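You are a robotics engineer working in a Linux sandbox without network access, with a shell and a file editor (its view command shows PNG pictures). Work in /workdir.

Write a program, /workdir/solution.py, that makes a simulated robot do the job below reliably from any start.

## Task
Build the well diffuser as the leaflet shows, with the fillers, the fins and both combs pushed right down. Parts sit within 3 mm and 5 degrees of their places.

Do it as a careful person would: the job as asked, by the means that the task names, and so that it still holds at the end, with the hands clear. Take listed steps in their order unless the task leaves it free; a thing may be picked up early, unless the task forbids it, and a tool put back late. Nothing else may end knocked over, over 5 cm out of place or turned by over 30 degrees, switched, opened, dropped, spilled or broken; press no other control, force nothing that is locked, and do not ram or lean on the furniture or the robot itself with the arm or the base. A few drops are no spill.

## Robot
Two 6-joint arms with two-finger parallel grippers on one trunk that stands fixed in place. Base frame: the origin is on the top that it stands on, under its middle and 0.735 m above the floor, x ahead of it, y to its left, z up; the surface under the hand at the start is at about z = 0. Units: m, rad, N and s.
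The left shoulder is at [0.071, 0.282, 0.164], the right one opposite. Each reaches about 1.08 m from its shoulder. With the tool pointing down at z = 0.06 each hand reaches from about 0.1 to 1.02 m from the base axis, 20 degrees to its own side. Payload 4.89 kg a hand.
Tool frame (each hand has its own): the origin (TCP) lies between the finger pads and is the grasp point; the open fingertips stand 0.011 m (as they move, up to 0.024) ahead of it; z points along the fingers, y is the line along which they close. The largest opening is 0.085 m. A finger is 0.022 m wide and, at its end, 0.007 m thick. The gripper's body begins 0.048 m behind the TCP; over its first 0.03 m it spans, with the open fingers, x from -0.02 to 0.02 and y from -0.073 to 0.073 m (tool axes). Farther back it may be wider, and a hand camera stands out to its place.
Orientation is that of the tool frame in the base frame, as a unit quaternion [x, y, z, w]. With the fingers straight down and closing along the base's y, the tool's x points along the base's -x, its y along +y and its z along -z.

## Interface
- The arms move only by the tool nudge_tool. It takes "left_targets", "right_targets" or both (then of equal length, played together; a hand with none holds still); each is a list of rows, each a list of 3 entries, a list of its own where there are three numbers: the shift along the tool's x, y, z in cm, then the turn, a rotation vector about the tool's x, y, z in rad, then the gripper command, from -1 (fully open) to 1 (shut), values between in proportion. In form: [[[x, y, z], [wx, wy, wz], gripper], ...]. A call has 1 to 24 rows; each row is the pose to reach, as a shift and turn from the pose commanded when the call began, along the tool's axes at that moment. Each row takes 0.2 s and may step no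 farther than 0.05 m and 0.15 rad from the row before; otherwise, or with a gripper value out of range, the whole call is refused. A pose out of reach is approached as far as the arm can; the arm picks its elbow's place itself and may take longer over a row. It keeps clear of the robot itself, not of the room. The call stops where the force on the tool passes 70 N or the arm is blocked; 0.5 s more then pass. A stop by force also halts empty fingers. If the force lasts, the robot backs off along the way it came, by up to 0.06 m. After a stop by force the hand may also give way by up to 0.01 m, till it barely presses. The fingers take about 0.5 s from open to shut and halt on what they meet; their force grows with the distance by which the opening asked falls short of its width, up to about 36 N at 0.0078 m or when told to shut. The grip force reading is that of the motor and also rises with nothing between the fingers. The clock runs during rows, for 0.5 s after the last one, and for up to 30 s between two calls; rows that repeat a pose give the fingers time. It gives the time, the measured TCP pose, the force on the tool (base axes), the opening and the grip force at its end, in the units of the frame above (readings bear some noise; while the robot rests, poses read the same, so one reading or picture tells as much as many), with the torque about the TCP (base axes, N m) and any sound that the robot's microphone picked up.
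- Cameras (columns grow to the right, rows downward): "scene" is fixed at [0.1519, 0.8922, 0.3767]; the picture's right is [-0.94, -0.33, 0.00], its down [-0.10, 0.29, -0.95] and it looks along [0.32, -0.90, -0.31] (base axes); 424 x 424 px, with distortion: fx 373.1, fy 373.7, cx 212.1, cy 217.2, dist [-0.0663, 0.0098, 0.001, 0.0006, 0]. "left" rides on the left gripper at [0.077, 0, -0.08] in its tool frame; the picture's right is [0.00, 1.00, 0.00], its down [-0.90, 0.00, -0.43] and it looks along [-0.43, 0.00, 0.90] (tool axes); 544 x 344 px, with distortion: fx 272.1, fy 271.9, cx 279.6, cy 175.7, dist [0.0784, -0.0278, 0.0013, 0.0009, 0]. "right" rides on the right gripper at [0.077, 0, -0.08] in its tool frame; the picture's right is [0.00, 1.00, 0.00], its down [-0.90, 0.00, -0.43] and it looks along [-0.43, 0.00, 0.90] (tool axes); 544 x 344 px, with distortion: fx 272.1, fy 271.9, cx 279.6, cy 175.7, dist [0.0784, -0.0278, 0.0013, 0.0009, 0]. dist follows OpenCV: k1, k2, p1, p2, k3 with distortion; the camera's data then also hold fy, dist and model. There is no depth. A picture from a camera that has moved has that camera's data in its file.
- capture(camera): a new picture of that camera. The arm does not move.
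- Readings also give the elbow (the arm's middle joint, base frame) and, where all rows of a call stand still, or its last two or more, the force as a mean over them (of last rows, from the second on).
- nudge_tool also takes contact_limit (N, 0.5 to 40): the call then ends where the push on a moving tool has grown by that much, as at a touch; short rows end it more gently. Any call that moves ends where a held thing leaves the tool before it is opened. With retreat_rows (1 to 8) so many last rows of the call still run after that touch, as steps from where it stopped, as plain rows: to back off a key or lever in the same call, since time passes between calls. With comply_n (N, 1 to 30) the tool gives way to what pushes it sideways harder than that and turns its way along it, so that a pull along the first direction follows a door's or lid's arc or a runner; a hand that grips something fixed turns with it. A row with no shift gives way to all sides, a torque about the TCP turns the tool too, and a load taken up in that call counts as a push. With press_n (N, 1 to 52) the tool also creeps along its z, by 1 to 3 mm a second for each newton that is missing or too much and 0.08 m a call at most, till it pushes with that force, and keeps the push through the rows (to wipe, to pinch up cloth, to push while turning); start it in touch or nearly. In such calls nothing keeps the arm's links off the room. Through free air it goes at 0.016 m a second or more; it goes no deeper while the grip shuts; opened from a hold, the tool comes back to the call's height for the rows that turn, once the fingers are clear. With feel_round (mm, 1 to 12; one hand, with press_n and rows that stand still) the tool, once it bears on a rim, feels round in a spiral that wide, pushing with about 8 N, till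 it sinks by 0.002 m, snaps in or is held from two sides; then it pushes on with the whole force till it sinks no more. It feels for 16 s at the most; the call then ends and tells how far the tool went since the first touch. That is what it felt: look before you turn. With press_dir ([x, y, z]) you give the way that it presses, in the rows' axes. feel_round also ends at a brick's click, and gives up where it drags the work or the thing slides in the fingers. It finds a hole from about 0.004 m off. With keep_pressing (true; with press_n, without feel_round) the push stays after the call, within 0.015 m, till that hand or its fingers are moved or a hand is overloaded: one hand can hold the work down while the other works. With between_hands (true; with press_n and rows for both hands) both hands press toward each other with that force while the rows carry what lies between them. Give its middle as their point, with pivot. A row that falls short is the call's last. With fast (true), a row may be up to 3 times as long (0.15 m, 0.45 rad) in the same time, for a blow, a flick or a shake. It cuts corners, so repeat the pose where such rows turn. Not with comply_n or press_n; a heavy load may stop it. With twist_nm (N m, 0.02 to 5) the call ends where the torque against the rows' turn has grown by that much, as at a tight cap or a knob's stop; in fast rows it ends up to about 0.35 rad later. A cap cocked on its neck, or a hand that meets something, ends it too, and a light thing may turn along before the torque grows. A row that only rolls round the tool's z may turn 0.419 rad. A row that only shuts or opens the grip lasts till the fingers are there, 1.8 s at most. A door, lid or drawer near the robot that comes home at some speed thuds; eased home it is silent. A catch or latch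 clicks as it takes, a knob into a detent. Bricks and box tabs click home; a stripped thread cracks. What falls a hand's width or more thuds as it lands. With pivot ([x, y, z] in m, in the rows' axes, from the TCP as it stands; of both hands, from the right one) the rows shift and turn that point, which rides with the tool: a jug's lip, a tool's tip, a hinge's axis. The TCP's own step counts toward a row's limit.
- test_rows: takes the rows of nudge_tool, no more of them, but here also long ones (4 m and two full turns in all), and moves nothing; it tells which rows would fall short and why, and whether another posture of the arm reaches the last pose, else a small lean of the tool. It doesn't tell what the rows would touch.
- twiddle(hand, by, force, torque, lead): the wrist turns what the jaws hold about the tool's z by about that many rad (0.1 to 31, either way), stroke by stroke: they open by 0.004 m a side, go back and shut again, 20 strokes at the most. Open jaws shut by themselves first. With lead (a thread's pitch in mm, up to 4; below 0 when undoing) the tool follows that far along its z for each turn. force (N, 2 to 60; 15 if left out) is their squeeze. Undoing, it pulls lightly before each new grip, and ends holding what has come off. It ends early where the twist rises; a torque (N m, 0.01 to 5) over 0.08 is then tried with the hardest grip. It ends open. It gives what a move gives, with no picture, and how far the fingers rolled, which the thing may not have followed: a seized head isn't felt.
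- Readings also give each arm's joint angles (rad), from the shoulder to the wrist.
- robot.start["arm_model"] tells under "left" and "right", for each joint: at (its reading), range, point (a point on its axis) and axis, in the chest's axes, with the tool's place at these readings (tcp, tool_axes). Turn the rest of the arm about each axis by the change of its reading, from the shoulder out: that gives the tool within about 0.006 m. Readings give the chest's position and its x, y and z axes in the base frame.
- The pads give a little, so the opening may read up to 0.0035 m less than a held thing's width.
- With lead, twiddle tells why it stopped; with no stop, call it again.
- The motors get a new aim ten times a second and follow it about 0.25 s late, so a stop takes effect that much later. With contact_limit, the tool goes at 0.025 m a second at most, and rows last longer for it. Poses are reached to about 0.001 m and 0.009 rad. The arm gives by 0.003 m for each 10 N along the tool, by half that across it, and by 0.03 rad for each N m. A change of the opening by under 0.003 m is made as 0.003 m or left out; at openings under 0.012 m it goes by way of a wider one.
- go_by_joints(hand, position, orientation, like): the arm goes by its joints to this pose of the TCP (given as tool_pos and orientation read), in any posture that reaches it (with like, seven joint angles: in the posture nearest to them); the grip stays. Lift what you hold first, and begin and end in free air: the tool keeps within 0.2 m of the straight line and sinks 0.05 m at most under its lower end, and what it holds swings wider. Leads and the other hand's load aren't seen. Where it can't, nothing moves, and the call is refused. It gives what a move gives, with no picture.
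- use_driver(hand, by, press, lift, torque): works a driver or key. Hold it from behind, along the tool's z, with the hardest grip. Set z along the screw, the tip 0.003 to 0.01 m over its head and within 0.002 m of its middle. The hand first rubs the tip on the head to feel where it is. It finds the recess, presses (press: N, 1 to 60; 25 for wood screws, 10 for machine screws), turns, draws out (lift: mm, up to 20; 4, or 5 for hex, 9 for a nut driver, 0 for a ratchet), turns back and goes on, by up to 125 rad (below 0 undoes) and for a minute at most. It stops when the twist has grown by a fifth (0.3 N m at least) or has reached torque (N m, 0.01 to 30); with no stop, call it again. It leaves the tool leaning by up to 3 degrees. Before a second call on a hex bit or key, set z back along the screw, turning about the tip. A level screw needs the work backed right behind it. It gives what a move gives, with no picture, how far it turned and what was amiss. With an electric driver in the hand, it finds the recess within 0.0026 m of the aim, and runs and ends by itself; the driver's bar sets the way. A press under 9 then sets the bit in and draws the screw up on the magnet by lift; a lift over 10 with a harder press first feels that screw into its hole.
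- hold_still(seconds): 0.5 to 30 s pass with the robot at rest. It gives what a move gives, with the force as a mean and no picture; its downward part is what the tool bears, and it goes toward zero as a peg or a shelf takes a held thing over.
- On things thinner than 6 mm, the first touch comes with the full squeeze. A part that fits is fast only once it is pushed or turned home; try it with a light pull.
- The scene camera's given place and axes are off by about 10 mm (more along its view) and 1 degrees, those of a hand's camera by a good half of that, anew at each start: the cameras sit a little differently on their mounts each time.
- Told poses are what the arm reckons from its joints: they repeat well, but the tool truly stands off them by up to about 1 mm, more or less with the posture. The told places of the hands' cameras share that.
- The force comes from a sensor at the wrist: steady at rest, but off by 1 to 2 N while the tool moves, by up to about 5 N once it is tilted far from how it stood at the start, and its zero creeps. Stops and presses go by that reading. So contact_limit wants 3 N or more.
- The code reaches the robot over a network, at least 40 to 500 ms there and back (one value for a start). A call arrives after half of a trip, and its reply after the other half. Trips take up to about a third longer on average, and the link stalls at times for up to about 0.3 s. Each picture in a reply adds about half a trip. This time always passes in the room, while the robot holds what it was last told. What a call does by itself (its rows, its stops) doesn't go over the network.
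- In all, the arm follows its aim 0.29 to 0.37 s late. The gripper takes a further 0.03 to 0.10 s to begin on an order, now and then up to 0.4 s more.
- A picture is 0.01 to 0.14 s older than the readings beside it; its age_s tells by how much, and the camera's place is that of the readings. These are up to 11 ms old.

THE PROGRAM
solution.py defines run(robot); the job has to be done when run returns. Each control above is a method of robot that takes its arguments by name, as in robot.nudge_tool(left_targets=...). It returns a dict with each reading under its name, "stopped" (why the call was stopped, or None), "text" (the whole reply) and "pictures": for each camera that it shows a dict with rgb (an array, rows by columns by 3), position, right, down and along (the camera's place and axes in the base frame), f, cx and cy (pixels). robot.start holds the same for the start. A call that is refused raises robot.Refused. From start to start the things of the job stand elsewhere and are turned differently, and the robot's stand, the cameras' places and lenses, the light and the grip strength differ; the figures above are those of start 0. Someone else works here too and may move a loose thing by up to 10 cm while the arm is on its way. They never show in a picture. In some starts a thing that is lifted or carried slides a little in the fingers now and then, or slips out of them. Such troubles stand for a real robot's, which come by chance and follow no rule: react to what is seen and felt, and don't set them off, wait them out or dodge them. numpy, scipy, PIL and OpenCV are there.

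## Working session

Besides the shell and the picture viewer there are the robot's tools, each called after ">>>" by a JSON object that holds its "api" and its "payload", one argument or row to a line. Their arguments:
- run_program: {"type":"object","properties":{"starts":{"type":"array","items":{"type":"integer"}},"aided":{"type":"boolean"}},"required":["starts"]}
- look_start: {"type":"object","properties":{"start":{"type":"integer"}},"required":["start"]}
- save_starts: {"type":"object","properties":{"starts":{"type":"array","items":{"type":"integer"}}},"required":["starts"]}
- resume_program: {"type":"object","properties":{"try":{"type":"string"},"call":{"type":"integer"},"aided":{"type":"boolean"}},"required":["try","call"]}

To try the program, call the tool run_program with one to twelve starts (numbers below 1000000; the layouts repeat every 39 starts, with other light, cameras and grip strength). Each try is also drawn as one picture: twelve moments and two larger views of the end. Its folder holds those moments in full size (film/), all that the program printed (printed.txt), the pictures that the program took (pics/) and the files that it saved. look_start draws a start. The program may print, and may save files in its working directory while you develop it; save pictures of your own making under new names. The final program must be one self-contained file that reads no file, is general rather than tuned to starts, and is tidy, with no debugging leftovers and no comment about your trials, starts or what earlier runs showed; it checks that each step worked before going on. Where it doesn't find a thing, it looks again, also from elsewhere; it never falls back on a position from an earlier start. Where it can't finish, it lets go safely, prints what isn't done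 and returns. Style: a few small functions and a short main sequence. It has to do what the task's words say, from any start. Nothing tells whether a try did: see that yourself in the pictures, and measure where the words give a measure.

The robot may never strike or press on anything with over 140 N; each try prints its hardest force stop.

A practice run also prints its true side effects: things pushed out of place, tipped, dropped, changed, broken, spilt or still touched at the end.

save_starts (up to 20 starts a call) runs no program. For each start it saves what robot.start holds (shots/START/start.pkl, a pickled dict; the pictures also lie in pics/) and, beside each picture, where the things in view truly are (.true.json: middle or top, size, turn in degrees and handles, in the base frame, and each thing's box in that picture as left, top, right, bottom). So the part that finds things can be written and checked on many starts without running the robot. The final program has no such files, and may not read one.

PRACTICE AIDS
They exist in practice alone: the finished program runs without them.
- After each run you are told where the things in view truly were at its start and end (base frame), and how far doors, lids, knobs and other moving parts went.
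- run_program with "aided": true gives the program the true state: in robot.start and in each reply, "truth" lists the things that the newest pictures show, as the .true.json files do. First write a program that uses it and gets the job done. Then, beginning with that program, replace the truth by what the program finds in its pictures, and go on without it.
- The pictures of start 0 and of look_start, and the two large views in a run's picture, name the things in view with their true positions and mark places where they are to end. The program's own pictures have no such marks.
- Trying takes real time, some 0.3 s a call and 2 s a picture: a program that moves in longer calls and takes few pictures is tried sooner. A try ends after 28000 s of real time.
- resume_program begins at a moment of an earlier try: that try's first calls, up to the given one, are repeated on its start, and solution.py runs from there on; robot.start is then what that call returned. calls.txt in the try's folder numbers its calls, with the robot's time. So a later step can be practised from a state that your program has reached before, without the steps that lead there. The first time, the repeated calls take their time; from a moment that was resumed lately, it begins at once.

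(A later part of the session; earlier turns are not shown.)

```bash
cd /workdir && cat src/f_job.py
```

```text
# ---------------------------------------------------------------- taking a part

LOOK_BACK = 0.09
FLIP = flat(0, 0, 0, np.pi)


def gripped_width(part, grip):
    return np.abs(grip[:3, 1]) @ part.size


def quarter_turns(grip):
    """From which side a grip comes: 0 from a part's top, 1 or -1 from a side, 2 or -2 from its foot."""
    return round(np.arctan2(grip[1, 2], -grip[2, 2]) / (np.pi / 2))


def grip_pose(part, quarters, end, offset, lean, depth):
    """A tool pose in the part's frame, with the fingertips some depth along its faces."""
    width, height = part.size[1:][::-1] if quarters % 2 else part.size[1:]
    tips = hand_down((offset, 0, height / 2 - min(depth, height - 0.0025) + 0.011 * abs(np.sin(lean))), 0, lean)
    return pose(turn=(quarters * np.pi / 2, 0, 0)) @ end @ tips @ shift(z=-fingertip(width))


def grips(bench, part, home, leans):
    """Grips that leave the hand room at both ends of the carry, the plainest first; each either way round."""
    def roomy(grip):
        width = gripped_width(part, grip)
        return ((part.place @ grip)[2, 2] < -0.64 and bench.hand_room(part.place @ grip, width, part) > 0.001
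                and (quarter_turns(grip) or bench.hand_room(bench.board @ home @ grip, width, part) > 0.001))

    usual = {"fin": (-0.016, 0.014, -0.046), "comb": (-0.068, 0, 0.068)}.get(part.kind, (0, 0.03, -0.03))
    for_handing_over = (-0.034, 0.034) + (0, -0.38 * part.size[0]) * part.thin
    for quarters in (0, 1, -1, 2):
        for lean in leans:
            for offset in for_handing_over if quarters else usual:
                depths = min(0.02, part.size[2] - 0.008), 0.0135, 0.0105
                found = [next(filter(roomy, (grip_pose(part, quarters, end, offset, lean, depth) for depth in depths)), None)
                         for end in (np.eye(4), FLIP)]
                yield [grip for grip in found if grip is not None]


def hover_over(bench, part, target):
    """The part's pose just above everything on the board."""
    clear = max(box.height for box in bench.assembly() + dowels(bench.board))
    return raised(target, clear + 0.11 * part.size[0] - (target[2, 3] - part.size[2] / 2))


def twist(arm, T):
    return abs(wrap(yaw_of(T) - arm.heading(T)))


def way_round(bench, arm, held, home):
    """The part's home, turned so that the arm can put it there as it holds it, or None."""
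    grip = inv(held.place)
    for side in sorted((home, home @ FLIP), key=lambda side: twist(arm, bench.board @ side @ grip)):
        goal = bench.board @ side @ grip
        first = bench.board @ resting_place(bench, held, side) @ grip if held.thin else goal
        beyond = [raised(first, LOOK_BACK), first, *round_about(goal, raised(goal, LOOK_BACK))]
        if bench.load_free(arm, beyond, held) and bench.way_to(arm, hover_over(bench, held, bench.board @ side) @ grip, beyond=beyond):
            return side
    return None


def reachable(bench, arm, part, some_grips, slack=0.01):
    """Those grips at which the arm can take and lift the part, the least twisted first."""
    for grip in sorted(some_grips, key=lambda grip: twist(arm, part.place @ grip)):
        goal, arm.opening = part.place @ grip, gripped_width(part, grip) + slack
        if (bench.load_free(arm, [goal, lifted(goal, TRAVEL_HEIGHT)], part.moved(inv(goal)))
                and bench.way_to(arm, backed_off(goal, LOOK_BACK), beyond=round_about(goal, raised(goal, 0.07)), without=part)):
            yield grip


def plans(bench, part, home):
    """Arms and grips that can bring a part home: upright if that can be done, else leaning."""
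    arms = sorted(bench.arms, key=lambda arm: max(np.linalg.norm(arm.base - T[:2, 3]) for T in (part.place, bench.board))
                  + np.linalg.norm(arm.base - part.place[:2, 3]))
    for arm, leans in [(arms[0], (0, 0.25, 0.5)), (arms[1], (0, 0.25)), (arms[0], (0.75, -0.25)), (arms[1], (0.5, -0.25))]:
        if np.linalg.norm(arm.base - part.place[:2, 3]) < 1 and bench.calibrate(arm):
            bench.take_over(arm, part)
            for either_way in grips(bench, part, home, leans):
                for grip in reachable(bench, arm, part, either_way):
                    if quarter_turns(grip) or way_round(bench, arm, Part(part.kind, inv(grip)), home) is not None:
                        yield arm, grip


def squared(held):
    """A part's pose in the hand once the fingers have centred it."""
    axis = held.place[:3, np.abs(held.place[1, :3]).argmax()]
    place = pose(turn=np.cross(axis * np.sign(axis[1]), (0, 1, 0))) @ held.place
    place[1, 3] = 0
    return Part(held.kind, place)


def pinch(arm, part, grip):
    """Close in on a part and grip it; gives its pose in the hand, or None with the hand drawn back."""
    goal, width = part.place @ grip, gripped_width(part, grip)
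    edgewise = width > 0.06  # then the fingers feel for what the plate lies on
    if (arm.settle(backed_off(goal, 0.03))
            and not arm.move(backed_off(goal, -0.009 * edgewise), pace=0.002 if edgewise else 0.004, contact_limit=5 if edgewise else 7)):
        arm.move(backed_off(arm.aim, max(fingertip(width) - fingertip(arm.opening) - 0.0005, 0.0005)))
    there = (inv(goal) @ arm.tool)[2, 3] > -0.0045
    note("  pinch", there, (inv(goal) @ arm.tool)[:3, 3] * 1e3, arm.force)  #D
    if there and arm.grip(width):
        return squared(part.moved(inv(arm.tool)))
    arm.fingers(width + 0.01)
    arm.move(backed_off(arm.aim, LOOK_BACK), pace=0.015)
    return None


def take(bench, arm, part, grip):
    """Look at the part from above, grip it and lift it; gives its pose in the hand, or None."""
    bench.take_over(arm, part)
    arm.opening = gripped_width(part, grip) + 0.01
    if not bench.travel(arm, backed_off(part.place @ grip, LOOK_BACK)):
        return None
    if part is not bench.stray and not bench.sight_part(arm, part):
        return None
    held = pinch(arm, part, grip)
    if held:
        bench.remove(part)
        arm.move(raised(arm.aim, 0.025), pace=0.012)
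    return held


def freeing_stroke(bench, part, normal):
    """The level shift that takes a part into the open, but not straight down its sloping face, where fingertips slide off."""
    def merit(stroke):
        gaps = np.min([box.distance(np.vstack([points + s * stroke for s in (0.2, 0.6, 1)])) for box in bench.solids(part)], 0)
        outlying = np.linalg.norm((part.place[:2, 3] + stroke[:2] - (0.32, 0)) * (1, 0.2))
        return np.sqrt(np.minimum(gaps, 0.03)).mean() - 0.15 * outlying - 10 * max(normal @ stroke - 0.012, 0)

    points = apply(part.place, LATTICE * part.size) * (1, 1, 0)
    return max((0.09 * np.array([np.cos(angle), np.sin(angle), 0]) for angle in np.arange(32) * np.pi / 16), key=merit)


def drag_clear(bench, part):
    """Draw a part that cannot be gripped into the open, under the shut fingertips; gives where it should then lie."""
    axis = np.abs(part.place[2, :3]).argmax()
    normal = part.place[:3, axis] * np.sign(part.place[2, axis])
    stroke = freeing_stroke(bench, part, normal)
    spots = apply(part.place, np.outer((0, -0.25, 0.25), (part.size[0], 0, 0))) + normal * part.size[axis] / 2
    for arm in bench.nearest_first(part.place[:3, 3]):
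        bench.take_over(arm)
        arm.opening = 0
        for spot in spots:
            touches = [hand_down(spot + (0, 0, fingertip(0)), yaw) for yaw in np.arange(12) * np.pi / 6]
            for touch in sorted(touches, key=lambda T: twist(arm, T)):
                if (min(bench.hand_room(pose(s * stroke) @ raised(touch, 0.002), 0, part) for s in (0, 0.5, 1)) > 0.001
                        and bench.travel(arm, raised(touch, 0.04), beyond=[touch, pose(stroke) @ touch])):
                    arm.move(raised(touch, -0.015), pace=0.004, contact_limit=4)
                    note("drag", stroke * 1e3, normal, (arm.tool - touch)[:3, 3] * 1e3, arm.force)  #D
                    arm.push(5, stroke)
                    arm.move(raised(arm.aim, LOOK_BACK), pace=0.015)
                    return part.place[:3, 3] + stroke
    raise Stuck(f"the {part.kind} is out of reach")


def hold_out(bench, arm, held, quarters):
    """Hold a part between the arms, so that the other hand can come from that side of it."""
    def frame(mine, other):
        return np.column_stack([mine, other, np.cross(mine, other)])

    sides = [(0, -np.sin(k * np.pi / 2), np.cos(k * np.pi / 2)) for k in (quarter_turns(inv(held.place)), quarters)]
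    turn = frame(*np.array([(0, arm.out, 1), (0, -arm.out, 1)]) / np.sqrt(2)) @ frame(*sides).T
    for x, yaw in ((0.34, 0.25), (0.34, -0.25), (0.4, 0)):
        place = flat(x, 0, 0.25, yaw) @ pose(turn=Rotation.from_matrix(turn).as_rotvec())
        if bench.travel(arm, place @ inv(held.place), load=held):
            return held.moved(arm.tool)
    raise Stuck(f"the {held.kind} cannot be turned the right way up")


def hand_over(bench, giver, held, home):
    """Pass a part to the other hand, which takes it a quarter turn nearer to its top."""
    taker, given = bench.other(giver), inv(held.place)
    quarters = quarter_turns(given) - np.sign(quarter_turns(given))
    bench.take_over(giver)
    part = hold_out(bench, giver, held, quarters)
    tips = apply(given, (0, 0, 0.015))[0]
    for either_way in grips(bench, part, home, (0,)):
        clear = [grip for grip in either_way if quarter_turns(grip) == quarters and abs(grip[0, 3] - tips) > 0.044]
        for grip in reachable(bench, taker, part, clear, 0.024):
            if not bench.travel(taker, backed_off(part.place @ grip, LOOK_BACK)):
                continue
            hand = [box.moved(giver.tool) for box in hand_boxes(giver.width)]
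            if not quarters and not part.thin and right_way_up([taker.look()], part, hand) is not part:
                return giver, Part(held.kind, held.place @ UPSIDE_DOWN)
            taken = pinch(taker, part, grip)
            giver.move(giver.aim)
            if taken:
                giver.fingers(gripped_width(part, given) + 0.01)
                giver.move(backed_off(giver.aim, LOOK_BACK), pace=0.015)
                bench.take_over(taker)
                return taker, taken
    raise Stuck(f"the {held.kind} cannot be handed over")


def turned_up(bench, arm, held, home):
    """Pass a part from hand to hand until one holds it by its top."""
    for _ in range(4):
        if quarter_turns(inv(held.place)) == 0:
            return arm, held
        arm, held = hand_over(bench, arm, held, home)
    raise Stuck(f"the top of a {held.kind} cannot be told")


# ---------------------------------------------------------------- putting it in

def carry(bench, arm, held, spot):
    """Bring a part over a spot on the board; gives the picture that shows it is there."""
    for _ in range(4):
        board = bench.board
        hover = hover_over(bench, held, board @ spot) @ inv(held.place) @ shift(-0.008 * (not held.thin))
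        if np.linalg.norm((arm.tool - hover)[:2, 3]) < 0.05 and np.linalg.norm(turn_of(inv(arm.tool) @ hover)) < 0.1:
            arm.move(raised(arm.aim, hover[2, 3] - arm.aim[2, 3]), hover, pace=0.01)
        elif not bench.travel(arm, hover, load=held):
            raise Stuck(f"the {held.kind} cannot be carried to the board")
        view = arm.look()
        seen = bench.sight_board(view, [held.moved(view.tool)])
        if not seen:
            arm.move(raised(hover, 0.16))
            seen = bench.sight_board(arm.look(), [held.moved(arm.tool)])
            arm.move(hover)
        if seen and apart(held, board @ spot, bench.board @ spot) < 0.003:
            truth(arm, held)  #D
            return view
    raise Stuck("the board does not stay in sight")


def filler_beside(bench, side):
    """Which way from a fin's place its neighbouring filler lies, and the height of that filler's top."""
    filler = min((part for part in bench.fitted if not part.thin), key=lambda part: abs(part.place[0, 3] - side[0, 3]))
    return np.sign(apply(inv(side), filler.place[:3, 3])[1]), filler.height


def resting_place(bench, held, side):
    """A flat spot near a thin part's place: a filler's top for a fin, the board's margin for a comb."""
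    if held.kind == "fin":
        way, top = filler_beside(bench, side)
        return side @ shift(0, 0.01 * way, top - GROOVE_FLOOR)
    return side @ shift(y=-0.0195 * np.sign(inv(side)[1, 3]))


def gauge(bench, arm, held, side):
    """Carry a part to the board and learn how it sits in the hand by now.

    A thin part is first pressed on a flat spot, which sets it straight and tells how low it hangs."""
    if not held.thin:
        return fit_held(carry(bench, arm, held, side), held)
    spot = resting_place(bench, held, side)
    carry(bench, arm, held, spot)
    goal = bench.board @ spot @ inv(held.place)
    arm.move(raised(goal, arm.aim[2, 3] - goal[2, 3]), raised(goal, -0.003), pace=0.004, contact_limit=6)
    arm.push(12)
    note("  rested", (arm.tool - goal)[:3, 3] * 1e3, turn_of(inv(goal) @ arm.tool) * 1e3, arm.force)  #D
    slid = (arm.tool - goal)[2, 3]
    if not -0.012 < slid < 0.02:
        return None
    if slid > 0.007:
        arm.fingers(held.size[1] + 0.008)
        arm.move(raised(arm.aim, -slid), pace=0.004, contact_limit=6)
        if not arm.grip(held.size[1]):
            raise Dropped(arm)
        arm.push(12)
    view = arm.look()
    held = squared(Part(held.kind, inv(view.tool) @ bench.board @ spot))
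    if held.kind == "fin":
        bench.sight_board(view, [held.moved(view.tool)])
    truth(arm, held)  #D
    return held


def feed_fin(bench, arm, held, side):
    """Lower a fin past its filler, one corner first; slide that corner to the groove's end and level the fin."""
    def at(along, aside, height, tilt=0.04):
        corner = shift(held.size[0] / 2, 0, -held.size[2] / 2)
        return bench.board @ side @ shift(along, aside, height - GROOVE_FLOOR) @ corner @ pose(turn=(0, tilt, 0)) @ inv(held.place @ corner)

    way, top = filler_beside(bench, side)
    away = -0.002 * way
    sway = [at(-0.003, 0.0012 * (-1) ** k, BOARD_TOP - 0.001 * k) for k in range(4)]
    arm.settle(at(-0.003, away, top + 0.004), [raised(arm.aim, 0.006)])
    return (arm.move(at(-0.003, away, top - 0.009), at(-0.003, 0, top - 0.009), at(-0.003, 0, 0.019), pace=0.003, contact_limit=10)
            and arm.move(*sway, at(-0.003, 0, 0.015), pace=0.0009, contact_limit=12)
            and arm.move(at(0.0015, 0, 0.015), at(0.0015, 0, 0.015, 0), at(0.001, 0, 0.012, 0), pace=0.0012, contact_limit=12))


def insert(bench, arm, held, side):
    """Lower a held part into its place and push it home; gives how far it stays too high."""
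    goal = bench.board @ side @ inv(held.place)
    if held.kind == "fin":
        fed = feed_fin(bench, arm, held, side)
        note("  fed", fed, "left %.1f" % ((arm.tool - goal)[2, 3] * 1e3))  #D
        if not fed:
            return np.inf
    elif held.kind == "comb":
        arm.settle(raised(goal, 0.069), [raised(arm.aim, 0.072)])
    else:
        arm.settle(raised(goal, 0.019))
    arm.move(goal, pace=0.002, contact_limit=7)
    note("  lowered", arm.stopped is not None, "off", (arm.tool - goal)[:3, 3] * 1e3, arm.force)  #D
    if (arm.tool - goal)[2, 3] > 0.004 and held.kind != "fin":
        arm.push(10, feel_round=4)
        note("  felt", arm.stopped, "off", (arm.tool - goal)[:3, 3] * 1e3, arm.force)  #D
    if (arm.tool - goal)[2, 3] < 0.004:
        arm.push(11)
        note("  pushed", arm.stopped, "off", (arm.tool - goal)[:3, 3] * 1e3, arm.force)  #D
    return (arm.tool - goal)[2, 3]


def put(bench, arm, held, home):
    """Carry a part to its place, push it home and let go; whether it then sits there."""
    side = way_round(bench, arm, held, home)
    step = 0.002 if held.kind == "comb" else 0.005
    for along in () if side is None else (0, 0, step, -step):
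        gauged = gauge(bench, arm, held, side)
        held = gauged or held
        left = insert(bench, arm, held, side @ shift(along)) if gauged else np.inf
        if left < (0.0025 if held.thin else 0.008):
            for slack in (0.01, 0.002, 0.01) if held.kind == "fin" else (0.01,):  # closing loosely stands a fin upright
                arm.fingers(held.size[1] + slack)
            arm.move(raised(arm.aim, LOOK_BACK), pace=0.015)
            if arm.aim[2, 2] > -0.93:
                bench.travel(arm, hand_down(arm.aim[:3, 3], yaw_of(arm.aim)), 0)
            sure = left < 0.0025 and held.kind != "comb"
            return bench.sits(arm, held.kind, side) and (sure or press_down(bench, arm, held.kind, side))
    raise Stuck(f"a {held.kind} does not go in")


def press_down(bench, arm, kind, side):
    """Press with the fingertips on a filler's middle or on both ends of a comb; whether it is right down."""
    arm.opening, heights = 0, []
    for x in (-3 * PITCH, 3 * PITCH) if kind == "comb" else (0,):
        tip = apply(bench.board @ side, (x, 0, KINDS[kind][0][2] / 2))
        goal = hand_down(tip + (0, 0, fingertip(0)), yaw_of(arm.aim))
        if bench.travel(arm, raised(goal, 0.015), 0.13):
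            arm.move(goal, pace=0.003, contact_limit=8)
            arm.push(15)
            heights.append((arm.tool - goal)[2, 3])
            arm.move(raised(arm.aim, 0.02))
    note("pressed down", np.array(heights) * 1e3)  #D
    return all(height < 0.0025 for height in heights)


def next_part(bench, kind):
    """A fallen part, else the loose one of this kind that stands at the near end of its row."""
    if not (bench.stray or any(part.kind == kind for part in bench.loose) or bench.search(kind)):
        raise Stuck(f"no {kind} was found")
    parts = [bench.stray] if bench.stray else [part for part in bench.loose if part.kind == kind]
    return min((parts[0], parts[-1]), key=lambda part: np.linalg.norm((part.place - bench.board)[:2, 3]))


def at_home(part, place):
    """Whether a part that was found after a mishap sits in its place after all."""
    off = inv(place) @ part.place
    return np.all(np.abs(off[:3, 3]) < (0.002, 0.0035, 0.0012)) and min(abs(off[0, 0]), off[2, 2]) > 0.9965


def install(bench, kind, home):
    """Bring a part of this kind to its place, starting anew after a mishap."""
    misses = 0
    for _ in range(12):
        part = next_part(bench, kind)
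        if at_home(part, bench.board @ home):
            bench.remove(part)
            return
        choices = list(islice(plans(bench, part, home), misses + 1))
        if (not choices or misses > 3) and (part is bench.stray or not part.thin):
            near, misses = drag_clear(bench, part), 0
            bench.remove(part)
            bench.find_stray(kind, near, [part.place])
            continue
        if not choices:
            raise Stuck(f"the {kind} is out of reach")
        arm, grip = choices[-1]
        note("==", kind, arm.side, "at", part.place[:3, 3], "grip", quarter_turns(grip), grip[:3, 3], grip[0, 2])  #D
        try:
            held = take(bench, arm, part, grip)
            misses = 0 if held else misses + 1
            if held:
                arm, held = turned_up(bench, arm, held, home)
                if put(bench, arm, held, home):
                    return
            elif part is not bench.stray and misses < 3 and bench.search(kind, part.place[:3, 3]):
                continue
        except Dropped as dropped:
            arm = dropped.args[0]
            note("DROPPED", kind, arm.tool[:3, 3])  #D
            arm.move(raised(arm.aim, 0.05))
        bench.remove(part)
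        bench.find_stray(kind, (part.place if misses else arm.tool)[:3, 3], [part.place, bench.board @ home])
    raise Stuck(f"a {kind} could not be put in")


def withdraw(bench, arm):
    """Lower what a hand still holds until it rests, let go, and take the hand away."""
    with suppress(Dropped):
        if arm.holding:
            arm.move(raised(arm.aim, -arm.aim[2, 3]), pace=0.005, contact_limit=5)
            arm.fingers(arm.width + 0.01)
            arm.move(raised(arm.aim, LOOK_BACK), pace=0.015)
    with suppress(Stuck):
        bench.park(arm)


def run(robot):
    bench = Bench(robot)
    try:
        for arm in bench.arms:
            arm.unfold()
        bench.survey()
        for kind, home in LEAFLET:
            install(bench, kind, home)
            bench.fitted.append(Part(kind, home))
        bench.inspect()
    except Stuck as why:
        print(f"Not finished: {why}. Still to go in:", ", ".join(kind for kind, _ in LEAFLET[len(bench.fitted):]) or "nothing")
        for arm in bench.arms:
            withdraw(bench, arm)
```

```bash
cd /workdir && cat src/a_base.py src/b_vision.py
```

```text
from contextlib import suppress
from itertools import islice

import cv2
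import numpy as np
from scipy import ndimage
from scipy.optimize import least_squares
from scipy.spatial.transform import Rotation

FULL_OPENING = 0.085
CAMERA_TILT = np.radians(25.5)


def pose(at=(0, 0, 0), turn=(0, 0, 0)):
    """A 4 x 4 pose from a place and a rotation vector."""
    T = np.eye(4)
    T[:3, :3] = Rotation.from_rotvec(turn).as_matrix()
    T[:3, 3] = at
    return T


def flat(x, y, z, yaw):
    return pose((x, y, z), (0, 0, yaw))


def shift(x=0.0, y=0.0, z=0.0):
    return pose((x, y, z))


def inv(T):
    return np.linalg.inv(T)


def apply(T, points):
    return np.asarray(points) @ T[:3, :3].T + T[:3, 3]


def turn_of(T):
    return Rotation.from_matrix(T[:3, :3]).as_rotvec()


def yaw_of(T):
    """Heading of a pose, read from its y axis so that it ignores pitch."""
    return np.arctan2(-T[0, 1], T[1, 1])


def wrap(angle):
    return (angle + np.pi) % (2 * np.pi) - np.pi


def hand_down(at, yaw=0.0, pitch=0.0, roll=0.0):
    """The tool pointing down; at yaw 0 it closes along y with its camera on the -x side."""
    T = pose(at)
    T[:3, :3] = Rotation.from_euler("ZYX", [yaw, np.pi + pitch, -roll]).as_matrix()
    return T


def between(A, B, s):
    T = A @ pose(turn=s * turn_of(inv(A) @ B))
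    T[:3, 3] = (1 - s) * A[:3, 3] + s * B[:3, 3]
    return T


CAMERA_MOUNT = pose((0.077, 0, -0.08), (0, -CAMERA_TILT, 0)) @ pose(turn=(0, 0, np.pi / 2))


# ---------------------------------------------------------------- shapes

CORNERS = np.array([[x, y, z] for x in (-0.5, 0.5) for y in (-0.5, 0.5) for z in (-0.5, 0.5)])


class Box:
    """A block of some size whose middle has some pose."""

    def __init__(self, size, place):
        self.size, self.place = np.array(size, float), place

    def moved(self, T):
        return Box(self.size, T @ self.place)

    def corners(self):
        return apply(self.place, CORNERS * self.size)

    @property
    def height(self):
        return self.corners()[:, 2].max()

    def hides(self, eye, points):
        """Which of the points it covers from the eye."""
        back = inv(self.place)
        eye = apply(back, eye)
        rays = apply(back, points) - eye + 1e-12
        ends = (-self.size / 2 - eye) / rays, (self.size / 2 - eye) / rays
        enter, leave = np.minimum(*ends).max(1), np.maximum(*ends).min(1)
        return (enter < leave) & (enter < 1) & (leave > 0)

    def distance(self, points):
        outside = np.abs(apply(inv(self.place), points)) - self.size / 2
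        return np.linalg.norm(np.maximum(outside, 0), axis=-1)

    def edges(self, eye):
        """Its edges that face the eye."""
        eye = apply(inv(self.place), eye)
        found = []
        for axis in range(3):
            for side in CORNERS[CORNERS[:, axis] < 0] * 2:
                if any(side[k] * eye[k] > self.size[k] / 2 for k in range(3) if k != axis):
                    start = side * self.size / 2
                    found.append(edge(*apply(self.place, [start, start + np.eye(3)[axis] * self.size])))
        return np.vstack(found)


def apart(box, A, B):
    """How far a box's corners lie apart between two poses."""
    return np.linalg.norm(apply(A, CORNERS * box.size) - apply(B, CORNERS * box.size), axis=1).max()


def edge(start, end, brighter=(0, 0, 0), spacing=0.004):
    """Samples of a straight edge: rows of point, direction and, if known, its brighter side."""
    start, end = np.array(start), np.array(end)
    length = np.linalg.norm(end - start)
    n = max(int(length / spacing), 2)
    inset = min(0.002 / length, 0.4)
    points = start + np.linspace(inset, 1 - inset, n)[:, None] * (end - start)
    return np.hstack([points, np.tile((end - start) / length, (n, 1)), np.tile(brighter, (n, 1))])


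def finger_boxes(opening):
    boxes = []
    for side in (-1, 1):
        boxes.append(Box((0.024, 0.016, 0.075), shift(0, side * (opening / 2 + 0.0075), -0.0125)))
        boxes.append(Box((0.036, 0.024, 0.07), shift(0, side * (opening / 2 + 0.014), -0.047)))
        boxes.append(Box((0.04, 0.04, 0.05), shift(0, side * 0.045, -0.06)))
    return boxes


# ---------------------------------------------------------------- pictures

class View:
    """A picture from a hand's camera, in linear light and balanced on the bench top."""

    def __init__(self, picture, mount, opening):
        told = np.eye(4)
        told[:3] = np.column_stack([picture[key] for key in ("right", "down", "along", "position")])
        self.tool = told @ inv(CAMERA_MOUNT)
        self.mount = mount
        self.lens = np.array([[picture["f"], 0, picture["cx"]], [0, picture["fy"], picture["cy"]], [0, 0, 1]])
        self.distortion = np.array(picture["dist"], float)
        self.fingers = [box.moved(self.tool) for box in finger_boxes(opening)]
        light = (picture["rgb"].astype(np.float32) / 255) ** GAMMA + 1e-3
        red, green, blue = cv2.split(np.log(cv2.blur(light, (3, 3))))
        tint = np.dstack([red - green, blue - green, green])
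        self.white = bench_tint(tint)
        self.warm, self.cool, self.bright = cv2.split(tint - self.white)
        self.light = cv2.GaussianBlur(light / np.exp(self.white[2] + (*self.white[:1], 0, self.white[1])), (0, 0), 0.6)
        self.light = self.light.astype(np.float32)

    @property
    def camera(self):
        return self.tool @ self.mount

    @property
    def eye(self):
        return self.camera[:3, 3]

    def project(self, points):
        seen = apply(inv(self.camera), points)
        x, y = np.moveaxis(seen[..., :2] / np.maximum(seen[..., 2:], 1e-3), -1, 0)
        k1, k2, p1, p2, k3 = self.distortion
        r = np.minimum(x * x + y * y, 2.0)
        gain = 1 + r * (k1 + r * (k2 + r * k3))
        gain = gain + 2 * p1 * np.clip(y, -2, 2) + 2 * p2 * np.clip(x, -2, 2)
        bent = np.stack([x * gain + p2 * r, y * gain + p1 * r], -1)
        return np.clip(bent * np.diag(self.lens)[:2] + self.lens[:2, 2], -1e4, 1e4)

    def ground(self, pixel, height):
        """Where a pixel's ray meets a level plane."""
        x, y = cv2.undistortPoints(np.array([[pixel]], float), self.lens, self.distortion)[0, 0]
        ray = self.camera[:3, :3] @ (x, y, 1)
        return self.eye + ray * (height - self.eye[2]) / min(ray[2], -1e-3)

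    def inside(self, pixels, margin=2):
        return np.all((pixels > margin) & (pixels < np.array(self.warm.shape[::-1]) - 1 - margin), -1)

    def covered(self, boxes):
        """Mask of the pixels that these boxes take up."""
        mask = np.zeros(self.warm.shape, np.uint8)
        for box in boxes:
            points = apply(box.place, LATTICE * box.size)
            points = points[apply(inv(self.camera), points)[:, 2] > 0.01]
            if len(points) > 2:
                cv2.fillConvexPoly(mask, cv2.convexHull(self.project(points).round().astype(np.int32)), 1)
        return mask > 0

    def wood(self, kind):
        """Mask of the pixels that have the colour of a kind of wood."""
        warm, cool, bright = self.warm, self.cool, self.bright
        rules = {
            "beech": lambda: (warm > 0.3) & (warm < 0.62) & (cool < -0.7 * warm) & (cool > -1.5 * warm) & (bright > -1.5),
            "yellow": lambda: (warm > 0.55) & (warm < 1.15) & (cool < -1.1) & (bright > -3),
            "red": lambda: (warm > 1.1) & (cool > -0.75 * warm),
            "walnut": lambda: (warm > 0.45) & (warm < 1.15) & (cool < -0.15) & (cool > -1.1 * warm) & (bright < -1.5),
            "ply": lambda: (warm > 0.1) & (warm < 0.55) & (cool < -0.18) & (cool < -1.25 * warm),
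            "ply top": lambda: (warm > 0.1) & (warm < 0.36) & (cool < -0.16) & (bright > -1.1),
            "any": lambda: (warm > 0.1) & (cool < -0.16),
        }
        return rules[kind]()


LATTICE = np.stack(np.meshgrid(*[np.linspace(-0.5, 0.5, 5)] * 3), -1).reshape(-1, 3)
GAMMA = 2.2


def bench_tint(tint):
    """The commonest pale, nearly grey colour of a picture."""
    pale = tint[(np.abs(tint[..., 0]) < 0.3) & (np.abs(tint[..., 1] + 0.15) < 0.35) & (tint[..., 2] > -2.2)]
    return np.median(pale, 0) if len(pale) else np.zeros(3, np.float32)


def sample(image, pixels, outside=0.0):
    pixels = pixels.astype(np.float32)
    return cv2.remap(image, pixels[..., 0], pixels[..., 1], cv2.INTER_LINEAR, borderValue=(outside,) * 4)


def locate(view, evidence, boxes, near, reach, yaws, cell, rim=0.008):
    """Slide and turn the outline of upright boxes over a mask; gives the best match and its pose."""
    corners = [box.corners() for box in boxes]
    top = max(c[:, 2].max() for c in corners)
    eye = view.eye - (*near[:2], 0)
    outlines = []
    for yaw in yaws:
        turned = apply(flat(0, 0, 0, yaw), np.array(corners))
        outlines.append(eye[:2] + (turned - eye)[..., :2] * (top - eye[2]) / (turned[..., 2:] - eye[2]))
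    half, slack = int((np.abs(outlines).max() + rim) / cell) + 2, int(reach / cell)
    ticks = np.arange(-half - slack, half + slack + 1) * cell
    grid = np.dstack([*np.meshgrid(near[0] + ticks, near[1] + ticks), np.full((len(ticks),) * 2, top)])
    chart = sample(evidence, view.project(grid), 0.5)
    disc = cv2.getStructuringElement(cv2.MORPH_ELLIPSE, (2 * round(rim / cell) + 1,) * 2)
    best = -1.0, None
    for yaw, outline in zip(yaws, outlines):
        body = np.zeros((2 * half + 1,) * 2, np.uint8)
        for points in outline:
            cv2.fillConvexPoly(body, cv2.convexHull(((points / cell + half) * 16).astype(np.int32)), 1, shift=4)
        ring = cv2.dilate(body, disc) - body
        stencil = (body / body.sum() - 0.8 * ring / ring.sum()).astype(np.float32)
        _, score, _, (column, row) = cv2.minMaxLoc(cv2.matchTemplate(chart, stencil, cv2.TM_CCORR))
        if score > best[0]:
            best = score, flat(near[0] + (column - slack) * cell, near[1] + (row - slack) * cell, 0, yaw)
    return best


def match_edges(view, samples, place, others, reach):
    """For each visible edge sample, the edge found across it in the picture."""
    points = apply(place, samples[:, :3])
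    pixels = view.project(points)
    visible = view.inside(pixels, 3)
    for box in [*view.fingers, *others]:
        visible &= ~box.hides(view.eye, points)
    samples, points, pixels = samples[visible], points[visible], pixels[visible]
    if len(samples) == 0:
        return np.zeros((0, 3)), np.zeros((0, 2)), np.zeros((0, 2)), 0
    along, brighter = (view.project(points + 1e-3 * samples[:, k:k + 3] @ place[:3, :3].T) - pixels for k in (3, 6))
    along /= np.linalg.norm(along, axis=1, keepdims=True) + 1e-9
    across = along[:, ::-1] * (1, -1)
    sign = np.sign(np.sum(across * brighter, 1).round(6))[:, None]
    steps = np.arange(-reach - 1, reach + 1.1, 0.5)
    line = pixels[:, None] + steps[:, None] * across[:, None]
    profile = np.mean([sample(view.light, line + k * along[:, None]) for k in (-1, 0, 1)], 0)
    slope = (profile[:, 2:] - profile[:, :-2])
    level = profile.mean(1, keepdims=True)
    strength = np.linalg.norm(slope / (level + 0.3 * level.mean(2, keepdims=True)), axis=2)
    contrast = np.linalg.norm(slope / (profile[:, 2:] + profile[:, :-2] + 0.02), axis=2)
    contrast *= slope[..., 1] * sign >= 0
    peaks = (strength[:, 1:-1] >= strength[:, :-2]) & (strength[:, 1:-1] > strength[:, 2:])
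    merit = peaks * contrast[:, 1:-1] * np.exp(-0.5 * (steps[2:-2] / reach) ** 2)
    rows, k = np.arange(len(samples)), merit.argmax(1)
    before, at, after = (strength[rows, k + j] for j in range(3))
    offset = steps[k + 2] + 0.25 * (before - after) / np.minimum(before - 2 * at + after, -1e-9)
    found = pixels + offset[:, None] * across
    good = (merit[rows, k] > 0.04) & view.inside(found)
    return samples[good, :3], found[good], across[good], len(samples)


def align(views, edges, others, unpack, spread, reaches):
    """Adjust some parameters until a thing's edges lie on those in the pictures.

    unpack turns the parameters into the thing's pose, spread is how far each may plausibly go.
    Gives the pose, the share of edge samples that fit, and how well each parameter is fixed."""
    spread = np.array(spread)
    x = np.zeros(len(spread))

    def misfit(x):
        place = unpack(x * spread)
        return np.concatenate([np.sum((view.project(apply(place, points)) - found) * across, 1)
                               for view, (points, found, across, _) in zip(views, matches)] + [0.3 * x])

    for reach in reaches:
        place = unpack(x * spread)
        matches = [match_edges(view, edges(apply(inv(place), view.eye)), place, others(place), reach) for view in views]
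        fit = least_squares(misfit, x, loss="cauchy", f_scale=max(reach / 5, 0.4), diff_step=None, max_nfev=15)
        x = fit.x
    share = np.sum(np.abs(fit.fun[:-len(x)]) < 0.8) / max(sum(match[3] for match in matches), 20)
    return unpack(x * spread), share, spread * np.sqrt(np.diag(np.linalg.pinv(fit.jac.T @ fit.jac)))
```

```bash
cd /workdir && cat src/c_things.py src/c_ustrays.py
```

```text
# ---------------------------------------------------------------- the board

BOARD = Box((0.276, 0.152, 0.018), shift(z=0.009))
BOARD_TOP = 0.018
PITCH = 0.034
GROOVE_WIDTH, GROOVE_LENGTH, GROOVE_FLOOR = 0.0048, 0.131, 0.008
GROOVES = (np.arange(8) - 3.5) * PITCH
HALF_TURN = np.radians(np.arange(0, 180, 4.0))


def groove_edges(x):
    found = []
    for side in (-1, 1):
        wall, end = x + side * GROOVE_WIDTH / 2, side * GROOVE_LENGTH / 2
        found.append(edge((wall, -0.062, BOARD_TOP), (wall, 0.062, BOARD_TOP), (side, 0, 0), 0.008))
        found.append(edge((x - 0.002, end, BOARD_TOP), (x + 0.002, end, BOARD_TOP), (0, side, 0), 0.0013))
    return np.vstack(found)


def assembly_model(fitted):
    """The edges of the board with some parts in it as seen from an eye, and what may hide them when it lies at a pose."""
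    plates = [part for part in fitted if part.thin]
    grooves = [groove_edges(x) for x in GROOVES if not any(abs(part.place[0, 3] - x) < 0.001 for part in plates)]
    cores = [Box(part.size - 0.0005, part.place) for part in fitted] + dowels(np.eye(4))

    def edges(eye):
        found = [BOARD.edges(eye), *grooves]
        for part in plates:
            samples = part.edges(eye)
            found.append(samples[~part.in_notch(apply(inv(part.place), samples[:, :3]))])
        found = np.vstack(found)
        return found[found[:, 2] > BOARD_TOP - 1e-6]

    return edges, lambda place: [box.moved(place) for box in cores]


def dowels(board):
    return [Box((0.009, 0.009, 0.013), board @ shift(well * PITCH, y, 0.0255))
            for well in (-3, -1, 0, 1, 3) for y in (-0.03, 0.03)]


def blobs(view, mask, height, least):
    """Middle and radius, on a level plane, of the patches of a mask that are big enough."""
    labels, _ = ndimage.label(mask)
    for k, window in enumerate(ndimage.find_objects(labels)):
        if np.sum(labels[window] == k + 1) > 30:
            rows, columns = window
            ends = np.array([view.ground((c, r), height) for c in (columns.start, columns.stop) for r in (rows.start, rows.stop)])
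            radius = np.linalg.norm(ends - ends.mean(0), axis=1).max()
            if least < radius < 0.5:
                yield ends.mean(0), radius


def evidence(view, kind, hidden=()):
    return np.where(view.covered([*view.fingers, *hidden]), 0.5, view.wood(kind)).astype(np.float32)


def calibrate(views, board, fitted):
    """Where the camera really sits on the hand, and the board, from several views of the board."""
    mount = views[-1].mount

    def unpack(x):
        for view in views:
            view.mount = mount @ pose(x[3:6], x[6:])
        return board @ flat(x[0], x[1], 0, x[2])

    spread = [0.02, 0.02, 0.05] + [0.005, 0.005, 0.03] + [0.005] * 3
    return align(views, *assembly_model(fitted), unpack, spread, (10, 7, 4, 2, 2))


def fit_board(view, guess, fitted, hidden, spread, reaches):
    """The best fit of the board's edges from a guess, or from a little beside it; gives the share that fits and the pose."""
    edges, cores = assembly_model(fitted)
    fits = []
    for x, y in ((0, 0), (-0.004, 0), (0.004, 0), (0, -0.003), (0, 0.003)):
        place, share, _ = align([view], edges, lambda place: [*cores(place), *hidden],
                                lambda change: guess @ shift(x, y) @ pose(change[:3], change[3:]), spread, reaches)
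        fits.append((share, place))
        if share > 0.78:
            break
    return max(fits, key=lambda fit: fit[0])


# ---------------------------------------------------------------- the parts

KINDS = {  # size (long side first, then the gripped one), wood, height of the middle as laid out
    "low filler": ((0.1, 0.029, 0.024), "yellow", 0.012),
    "middling filler": ((0.1, 0.029, 0.036), "red", 0.018),
    "high filler": ((0.1, 0.029, 0.048), "walnut", 0.024),
    "fin": ((0.13, 0.004, 0.074), "ply", 0.045),
    "comb": ((0.266, 0.006, 0.064), "walnut", 0.040),
}
ROWS = {"fin": (8, 0.028, (0.08, 0.23, 0.026)), "comb": (2, 0.036, (0.16, 0.064, 0.026))}  # count, spacing, stand


class Part(Box):
    def __init__(self, kind, place):
        super().__init__(KINDS[kind][0], place)
        self.kind, self.wood, self.thin = kind, KINDS[kind][1], kind in ROWS

    def moved(self, T):
        return Part(self.kind, T @ self.place)

    def showing(self):
        """The box and the colour that tell it from above; fins stand so close that only their tops do."""
        if self.kind == "fin":
            return Box((*self.size[:2], 0), self.place @ shift(z=self.size[2] / 2)), "ply top"
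        return self, self.wood

    def in_notch(self, points):
        """Which of some points, given in its own frame, lie where the wood is cut away."""
        x, z = points[..., 0], points[..., 2]
        if self.kind == "fin":
            return (np.abs(np.abs(x) - 0.054) < 0.0045) & (z > 0.005)
        if self.kind == "comb":
            return (np.abs(x % PITCH - PITCH / 2) < 0.0035) & (z < 0)
        return np.zeros(x.shape, bool)

    def cuts(self):
        """Points in its notches or holes, in its own frame."""
        if self.kind == "fin":
            return np.array([(x, 0, z) for x in (-0.054, 0.054) for z in (0.012, 0.022, 0.032)])
        if self.kind == "comb":
            return np.array([(x, 0, z) for x in GROOVES for z in (-0.008, -0.02)])
        return np.array([(x, 0, -self.size[2] / 2) for x in (-0.03, 0.03)])

    def outline(self, eye):
        """Samples of all its outer edges, in its own frame."""
        samples = Box(self.size, np.eye(4)).edges(eye)
        return samples[~self.in_notch(samples[:, :3])]

    def own_edges(self, eye):
        """The edges that show well, in its own frame: of a thin part those along its top and, from the side, its uprights."""
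        if not self.thin:
            return self.outline(eye)
        x, y, z = self.size / 2
        runs = [(-0.048, 0.048), (-x, -0.0594), (0.0594, x)] if self.kind == "fin" else [(-x, x)]
        sides = [edge((a, s * y, z), (b, s * y, z), spacing=0.003) for a, b in runs for s in (-1, 1)]
        return np.vstack(sides + [self.uprights(eye)] * int(abs(eye[1]) > 0.025))

    def uprights(self, eye):
        """The ends of a thin part and the walls of its notches."""
        x, y, z = self.size / 2
        face = np.sign(eye[1]) * y
        if self.kind == "fin":
            walls = [(notch + wall, face, 0.008, 0.031) for notch in (-0.054, 0.054) for wall in (-0.0034, 0.0034)]
        else:
            walls = [(slot + wall, face, -0.026, -0.002) for slot in GROOVES for wall in (-0.0024, 0.0024)]
        ends = [(s * x, -face if s * eye[0] > x else face, -z, z) for s in (-1, 1)]
        return np.vstack([edge((at, aside, low), (at, aside, high), spacing=0.003) for at, aside, low, high in walls + ends])


def fit_pose(views, edges, place, spread, others, reaches):
    """Refine a pose on some pictures; spread gives the freedom along and about its own axes."""
    return align(views, edges, lambda _: others, lambda x: place @ pose(x[:3], x[3:]), spread, reaches)


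LEVEL = (0.01, 0.01, 1e-6, 1e-6, 1e-6, 0.1)


def standing(kind, count):
    """One filler, or a row of fins or combs, as laid out about the origin."""
    spacing = ROWS[kind][1] if kind in ROWS else 0
    return [Part(kind, shift(0, (k - (count - 1) / 2) * spacing, KINDS[kind][2])) for k in range(count)]


def locate_parts(view, parts, near, reach, yaws, hidden):
    """Match a group of standing parts, given about the origin, to a picture near some place."""
    mask, boxes = evidence(view, parts[0].showing()[1], hidden), [part.showing()[0] for part in parts]
    score, place = locate(view, mask, boxes, near, reach, yaws, 0.002)
    yaws = yaw_of(place) + np.radians(np.arange(-4, 4.1, 1))
    return locate(view, mask, boxes, place[:2, 3], 0.006, yaws, 0.001)


def sightings(view, kind, count, hidden):
    """Scored guesses at where a kind of part stands in a picture."""
    parts = standing(kind, count)
    mask = view.wood(parts[0].wood) & ~view.covered([*view.fingers, *hidden])
    mask = ndimage.binary_closing(ndimage.binary_opening(mask, iterations=2 - parts[0].thin), iterations=3)
    length = parts[0].size[0]
    for near, radius in blobs(view, mask, KINDS[kind][2], 0.25 * length):
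        yield locate_parts(view, parts, near, max(radius - 0.4 * length, 0.03) + 0.03 * parts[0].thin, HALF_TURN, hidden)


def locate_one(view, part, hidden):
    """Match one standing part to a picture, close to where it is thought to be."""
    alone = part.moved(inv(flat(*part.place[:2, 3], 0, yaw_of(part.place))))
    box, wood = alone.showing()
    yaws = yaw_of(part.place) + np.radians(np.arange(-6, 6.1, 0.5 if part.thin else 2))
    reach, rim = {"fin": (0.012, 0.005), "comb": (0.016, 0.005)}.get(part.kind, (0.025, 0.008))
    score, place = locate(view, evidence(view, wood, hidden), [box], part.place[:2, 3], reach, yaws, 0.0008, rim)
    return score, place @ alone.place


def best_shift(view, part, samples, alongs, ups=(0,), pitches=(0,), stiffness=2):
    """Of many shifts and turns of a part in its own plane, the one that puts these edges where the picture has some."""
    light = np.log(view.light + 0.04)
    light[view.covered(view.fingers)] = np.nan
    pixels = view.project(apply(part.place, samples[:, :3]))
    along = view.project(apply(part.place, samples[:, :3] + 1e-3 * samples[:, 3:6])) - pixels
    across = 1.2 * along[:, ::-1] * (1, -1) / np.linalg.norm(along, axis=1, keepdims=True)
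    moves = np.array([(x, 0, z) for x in alongs for z in ups])
    best = -np.inf, part.place
    for pitch in pitches:
        turned = pose(turn=(0, pitch, 0))
        pixels = view.project(apply(part.place, apply(turned, samples[:, :3]) + moves[:, None]))
        step = np.nan_to_num(sample(light, pixels + across, np.nan) - sample(light, pixels - across, np.nan))
        contrast = 1 - 1 / (1 + np.linalg.norm(step, axis=2) / 0.4)
        scores = contrast.mean(1) - np.abs(moves) @ (stiffness, 0, 5) - 0.3 * abs(pitch)
        if scores.max() > best[0]:
            best = scores.max(), part.place @ shift(*moves[scores.argmax()]) @ turned
    return best[1]


def ends_fit(view, part, place, others):
    """Whether a picture from the side shows a thin part's ends and notches where a pose has them."""
    share = fit_pose([view], part.uprights, place, [1e-6] * 6, others, (2,))[1]
    note("  ends", share)  #D
    return share > 0.47


def fit_standing(above, beside, part, hidden, others):
    """The pose of a loose part from close by, or None if it is not about where it was."""
    score, place = locate_one(above, part, hidden)
    if part.thin:
        place = place @ shift(-(inv(part.place) @ place)[0, 3])
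        samples = part.uprights(apply(inv(place), beside.eye))
        samples = samples[~np.any([box.hides(beside.eye, apply(place, samples[:, :3])) for box in others], 0)]
        place = best_shift(beside, Part(part.kind, place), samples, np.arange(-0.03, 0.03, 0.0004), stiffness=1)
    views, reaches = ([above, beside], (3, 2, 2)) if part.thin else ([above], (6, 4, 2, 2))
    place, share, loose = fit_pose(views, part.own_edges, place, LEVEL, others, reaches)
    note("part", part.kind, score, share, loose[[0, 1, 5]] * 1e3, (inv(part.place) @ place)[:2, 3] * 1e3, yaw_of(inv(part.place) @ place) * 1e3)  #D
    good = share > 0.55 and loose[0] < 0.002 and (ends_fit(beside, part, place, others) if part.thin else score > 0.5)
    return place if good else None


def seated(above, beside, part, others):
    """Whether two pictures show a thin part level in its place; a fin may lean in its groove."""
    score, top = locate_one(above, part, [])
    foot = shift(z=-part.size[2] / 2)
    leaning = part.place @ foot @ pose(turn=(-(inv(part.place) @ top)[1, 3] / part.size[2], 0, 0)) @ inv(foot)
    place, share, _ = fit_pose([above, beside], part.own_edges, leaning, (0.005, 0.002, 0.003, 0.03, 0.03, 0.01), others, (3, 2, 2))
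    ends = apply(inv(part.place) @ place, [(s * part.size[0] / 2, 0, 0) for s in (-1, 1)])
    note("  seated", ends.mean(0)[0] * 1e3, ends[:, 2] * 1e3, part.kind, score, share)  #D
    if np.abs(ends[:, 2]).max() > 0.03 * part.size[0]:
        return False
    if part.kind == "comb":  # the fins hide its slots, but also fix it lengthwise
        return score > 0.45 and share > 0.55
    return abs(ends[:, 0].mean()) < 0.003 and ends_fit(beside, part, place, others)


def fit_held(view, held):
    """The pose in the hand of a filler that may have slid."""
    part = held.moved(view.tool)
    place = best_shift(view, part, part.outline(apply(inv(part.place), view.eye)), np.arange(-0.008, 0.008, 0.0006),
                       np.arange(-0.009, 0.003, 0.0006), np.arange(-0.15, 0.151, 0.01))
    place, share, _ = fit_pose([view], part.outline, place, (0.002, 0.0002, 0.002, 1e-6, 0.02, 1e-6), [], (2, 2, 2))
    note("held", share, "change", (inv(part.place) @ place)[:3, 3] * 1e3, turn_of(inv(part.place) @ place)[1] * 1e3)  #D
    return Part(held.kind, inv(view.tool) @ place)


def home(kind, x=0.0, y=0.0):
    """A part's pose in the board's frame."""
    foot = GROOVE_FLOOR if kind == "fin" else BOARD_TOP
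    return flat(x, y, foot + KINDS[kind][0][2] / 2, 0 if kind == "comb" else np.pi / 2)


LEAFLET = [(kind, home(kind, side * well * PITCH)) for kind, well in (("low filler", 3), ("middling filler", 1)) for side in (-1, 1)]
LEAFLET += [("high filler", home("high filler"))]
LEAFLET += [("fin", home("fin", x)) for x in GROOVES]
LEAFLET += [("comb", home("comb", y=side * 0.054)) for side in (-1, 1)]


# ---------------------------------------------------------------- a part that has fallen

UPSIDE_DOWN = pose(turn=(np.pi, 0, 0))


def unexplained(view, wood, known):
    """Per pixel, how much its colour speaks for or against a stray part of this wood."""
    own = view.wood(wood)
    gain = np.where(own, 1, -1).astype(np.float32)
    for box in known:
        area = ndimage.binary_dilation(view.covered([box]), iterations=2)
        gain[area] = np.clip(gain[area], -0.3, 0.1 if own[area].sum() > 0.45 * area.sum() else 0.4)
    gain[view.covered(view.fingers)] = 0
    return cv2.GaussianBlur(gain, (0, 0), 1.5)


def cover(views, gains, size, turns, spots):
    """For many poses of a block, how well its faces cover the unexplained wood in all pictures."""
    steps = [(np.arange(n) + 0.5) / n - 0.5 for n in np.minimum(size // 0.01 + 1, 7)]
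    total = 0
    for axis in range(3):
        face = np.stack(np.meshgrid(*steps[:axis], [0.5], *steps[axis + 1:]), -1).reshape(-1, 3) * size @ turns.transpose(0, 2, 1)
        for view, gain in zip(views, gains):
            facing = np.sum(turns[:, :, axis] * (view.eye - spots), 1) / np.linalg.norm(view.eye - spots, axis=1) ** 3 * view.eye[2] ** 2
            points = spots[:, None] + np.sign(facing)[:, None, None] * face
            total += sample(gain, view.project(points)).mean(1) * np.abs(facing) * size.min() / size[axis]
    return total / len(views)


def best_cover(views, gains, size, near, reach, chance):
    """Breed poses of a block about some spot towards the one that covers best."""
    n = 3000
    rolls = np.where(chance.random(n) < 0.6, chance.integers(2, size=n) * np.pi / 2, chance.uniform(0, np.pi, n))
    turns = Rotation.from_euler("ZX", np.column_stack([chance.uniform(0, np.pi, n), rolls])).as_matrix()
    spots = chance.uniform((-reach, -reach, -0.1), (reach, reach, 0.1), (n, 3)) + (*near[:2], 0)
    levers = np.array([0.03, 0.4 * size[0], 0.4 * size[0]])
    for stride in np.geomspace(0.02, 0.0015, 20):
        spots[:, 2] = np.maximum(spots[:, 2], np.abs(turns[:, 2]) @ size / 2)
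        scores = cover(views, gains, size, turns, spots) - 0.3 * np.linalg.norm(spots[:, :2] - near[:2], axis=1) - spots[:, 2]
        parents = np.repeat(np.argsort(-scores)[:40], 12)
        noise = stride * chance.normal(size=(2, len(parents), 3)) * chance.random((2, len(parents), 3))
        noise[:, 0] = 0
        spots = spots[parents] + np.einsum("nij,nj->ni", turns[parents], noise[0] * (size[0] / 0.08, 1, 1))
        turns = turns[parents] @ Rotation.from_rotvec(noise[1] / levers).as_matrix()
    return pose(spots[0], Rotation.from_matrix(turns[0]).as_rotvec())


def cut_contrast(views, part, hidden):
    """How clearly a part's notches or holes show where they should; a middling value if no picture can tell."""
    points = part.cuts()
    contrasts = []
    for view in views:
        eye = apply(inv(part.place), view.eye)
        if (abs(eye[1]) if part.thin else -eye[2]) > 0.5 * np.linalg.norm(eye):
            light = np.log(view.light + 0.002)
            light[view.covered([*view.fingers, *hidden])] = np.nan
            left, cut, right = sample(light, view.project(apply(part.place, [points + (x, 0, 0) for x in (-0.008, 0, 0.008)])), np.nan)
            contrasts += [*np.minimum(np.linalg.norm(cut - left, axis=1), np.linalg.norm(cut - right, axis=1))]
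    contrasts = np.array(contrasts)[np.isfinite(contrasts)]
    return np.median(contrasts) if len(contrasts) else 0.4


def right_way_up(views, part, hidden=()):
    ways = [part, Part(part.kind, part.place @ UPSIDE_DOWN)]
    note("  cuts", [round(float(cut_contrast(views, way, hidden)), 2) for way in ways])  #D
    return max(ways, key=lambda way: cut_contrast(views, way, hidden))


def laid_flat(part):
    """A part that lies about flat on the bench top, set quite flat."""
    axis = np.abs(part.place[2, :3]).argmax()
    if np.abs(part.corners()[:, 2] - part.size[axis] / 2).max() > part.size[axis] / 2 + 0.004:
        return part
    up = part.place[:3, axis] * np.sign(part.place[2, axis])
    place = pose(turn=np.cross(up, (0, 0, 1))) @ part.place
    place[:3, 3] = *part.place[:2, 3], part.size[axis] / 2
    return Part(part.kind, place)


def locate_stray(views, kind, known, near, likely):
    """A part in any pose near a spot or at some likely ones, and how sure that is."""
    def fit(guess):
        place, share, _ = fit_pose(views, part.outline, guess, [0.005] * 3 + [0.1] * 3, cores, (6, 4, 2, 2))
        covering = cover(views, gains, part.size, place[None, :3, :3], place[None, :3, 3])[0]
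        clash = sum(np.mean(box.distance(apply(place, LATTICE * part.size * 0.8)) == 0) for box in rigid)
        note("  stray?", share, covering, clash, place[:3, 3], place[2, :3])  #D
        return share + 0.5 * min(covering, 0.6) - 2 * clash, place

    part, chance = Part(kind, np.eye(4)), np.random.default_rng(len(views))
    gains = [unexplained(view, part.wood, known) for view in views]
    cores = [Box(box.size - 0.003, box.place) for box in known]
    rigid = [box for box in known if isinstance(box, Part) and {box.kind, kind} != {"fin", "comb"}]  # those two interlock
    guesses = [place for place in likely if np.linalg.norm(place[:2, 3] - near[:2]) < 0.2]
    guesses += [best_cover(views, gains, part.size, near, reach, chance) for reach in (0.06, 0.1, 0.15, 0.25)]
    best = max(map(fit, guesses), key=lambda found: found[0])
    rolls = [pose(turn=(k * np.pi / 4, 0, 0)) for k in (1, 2, 3)]
    slides = [shift(x, 0, z) for x, z in ((-0.02, 0), (0.02, 0), (-0.01, 0), (0.01, 0), (0, -0.006), (0, 0.006), (0, 0))]
    for change in slides if part.thin else rolls:
        best = max(best, fit(best[1] @ change), key=lambda found: found[0])
    return right_way_up(views, laid_flat(Part(kind, best[1]))), best[0]
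```

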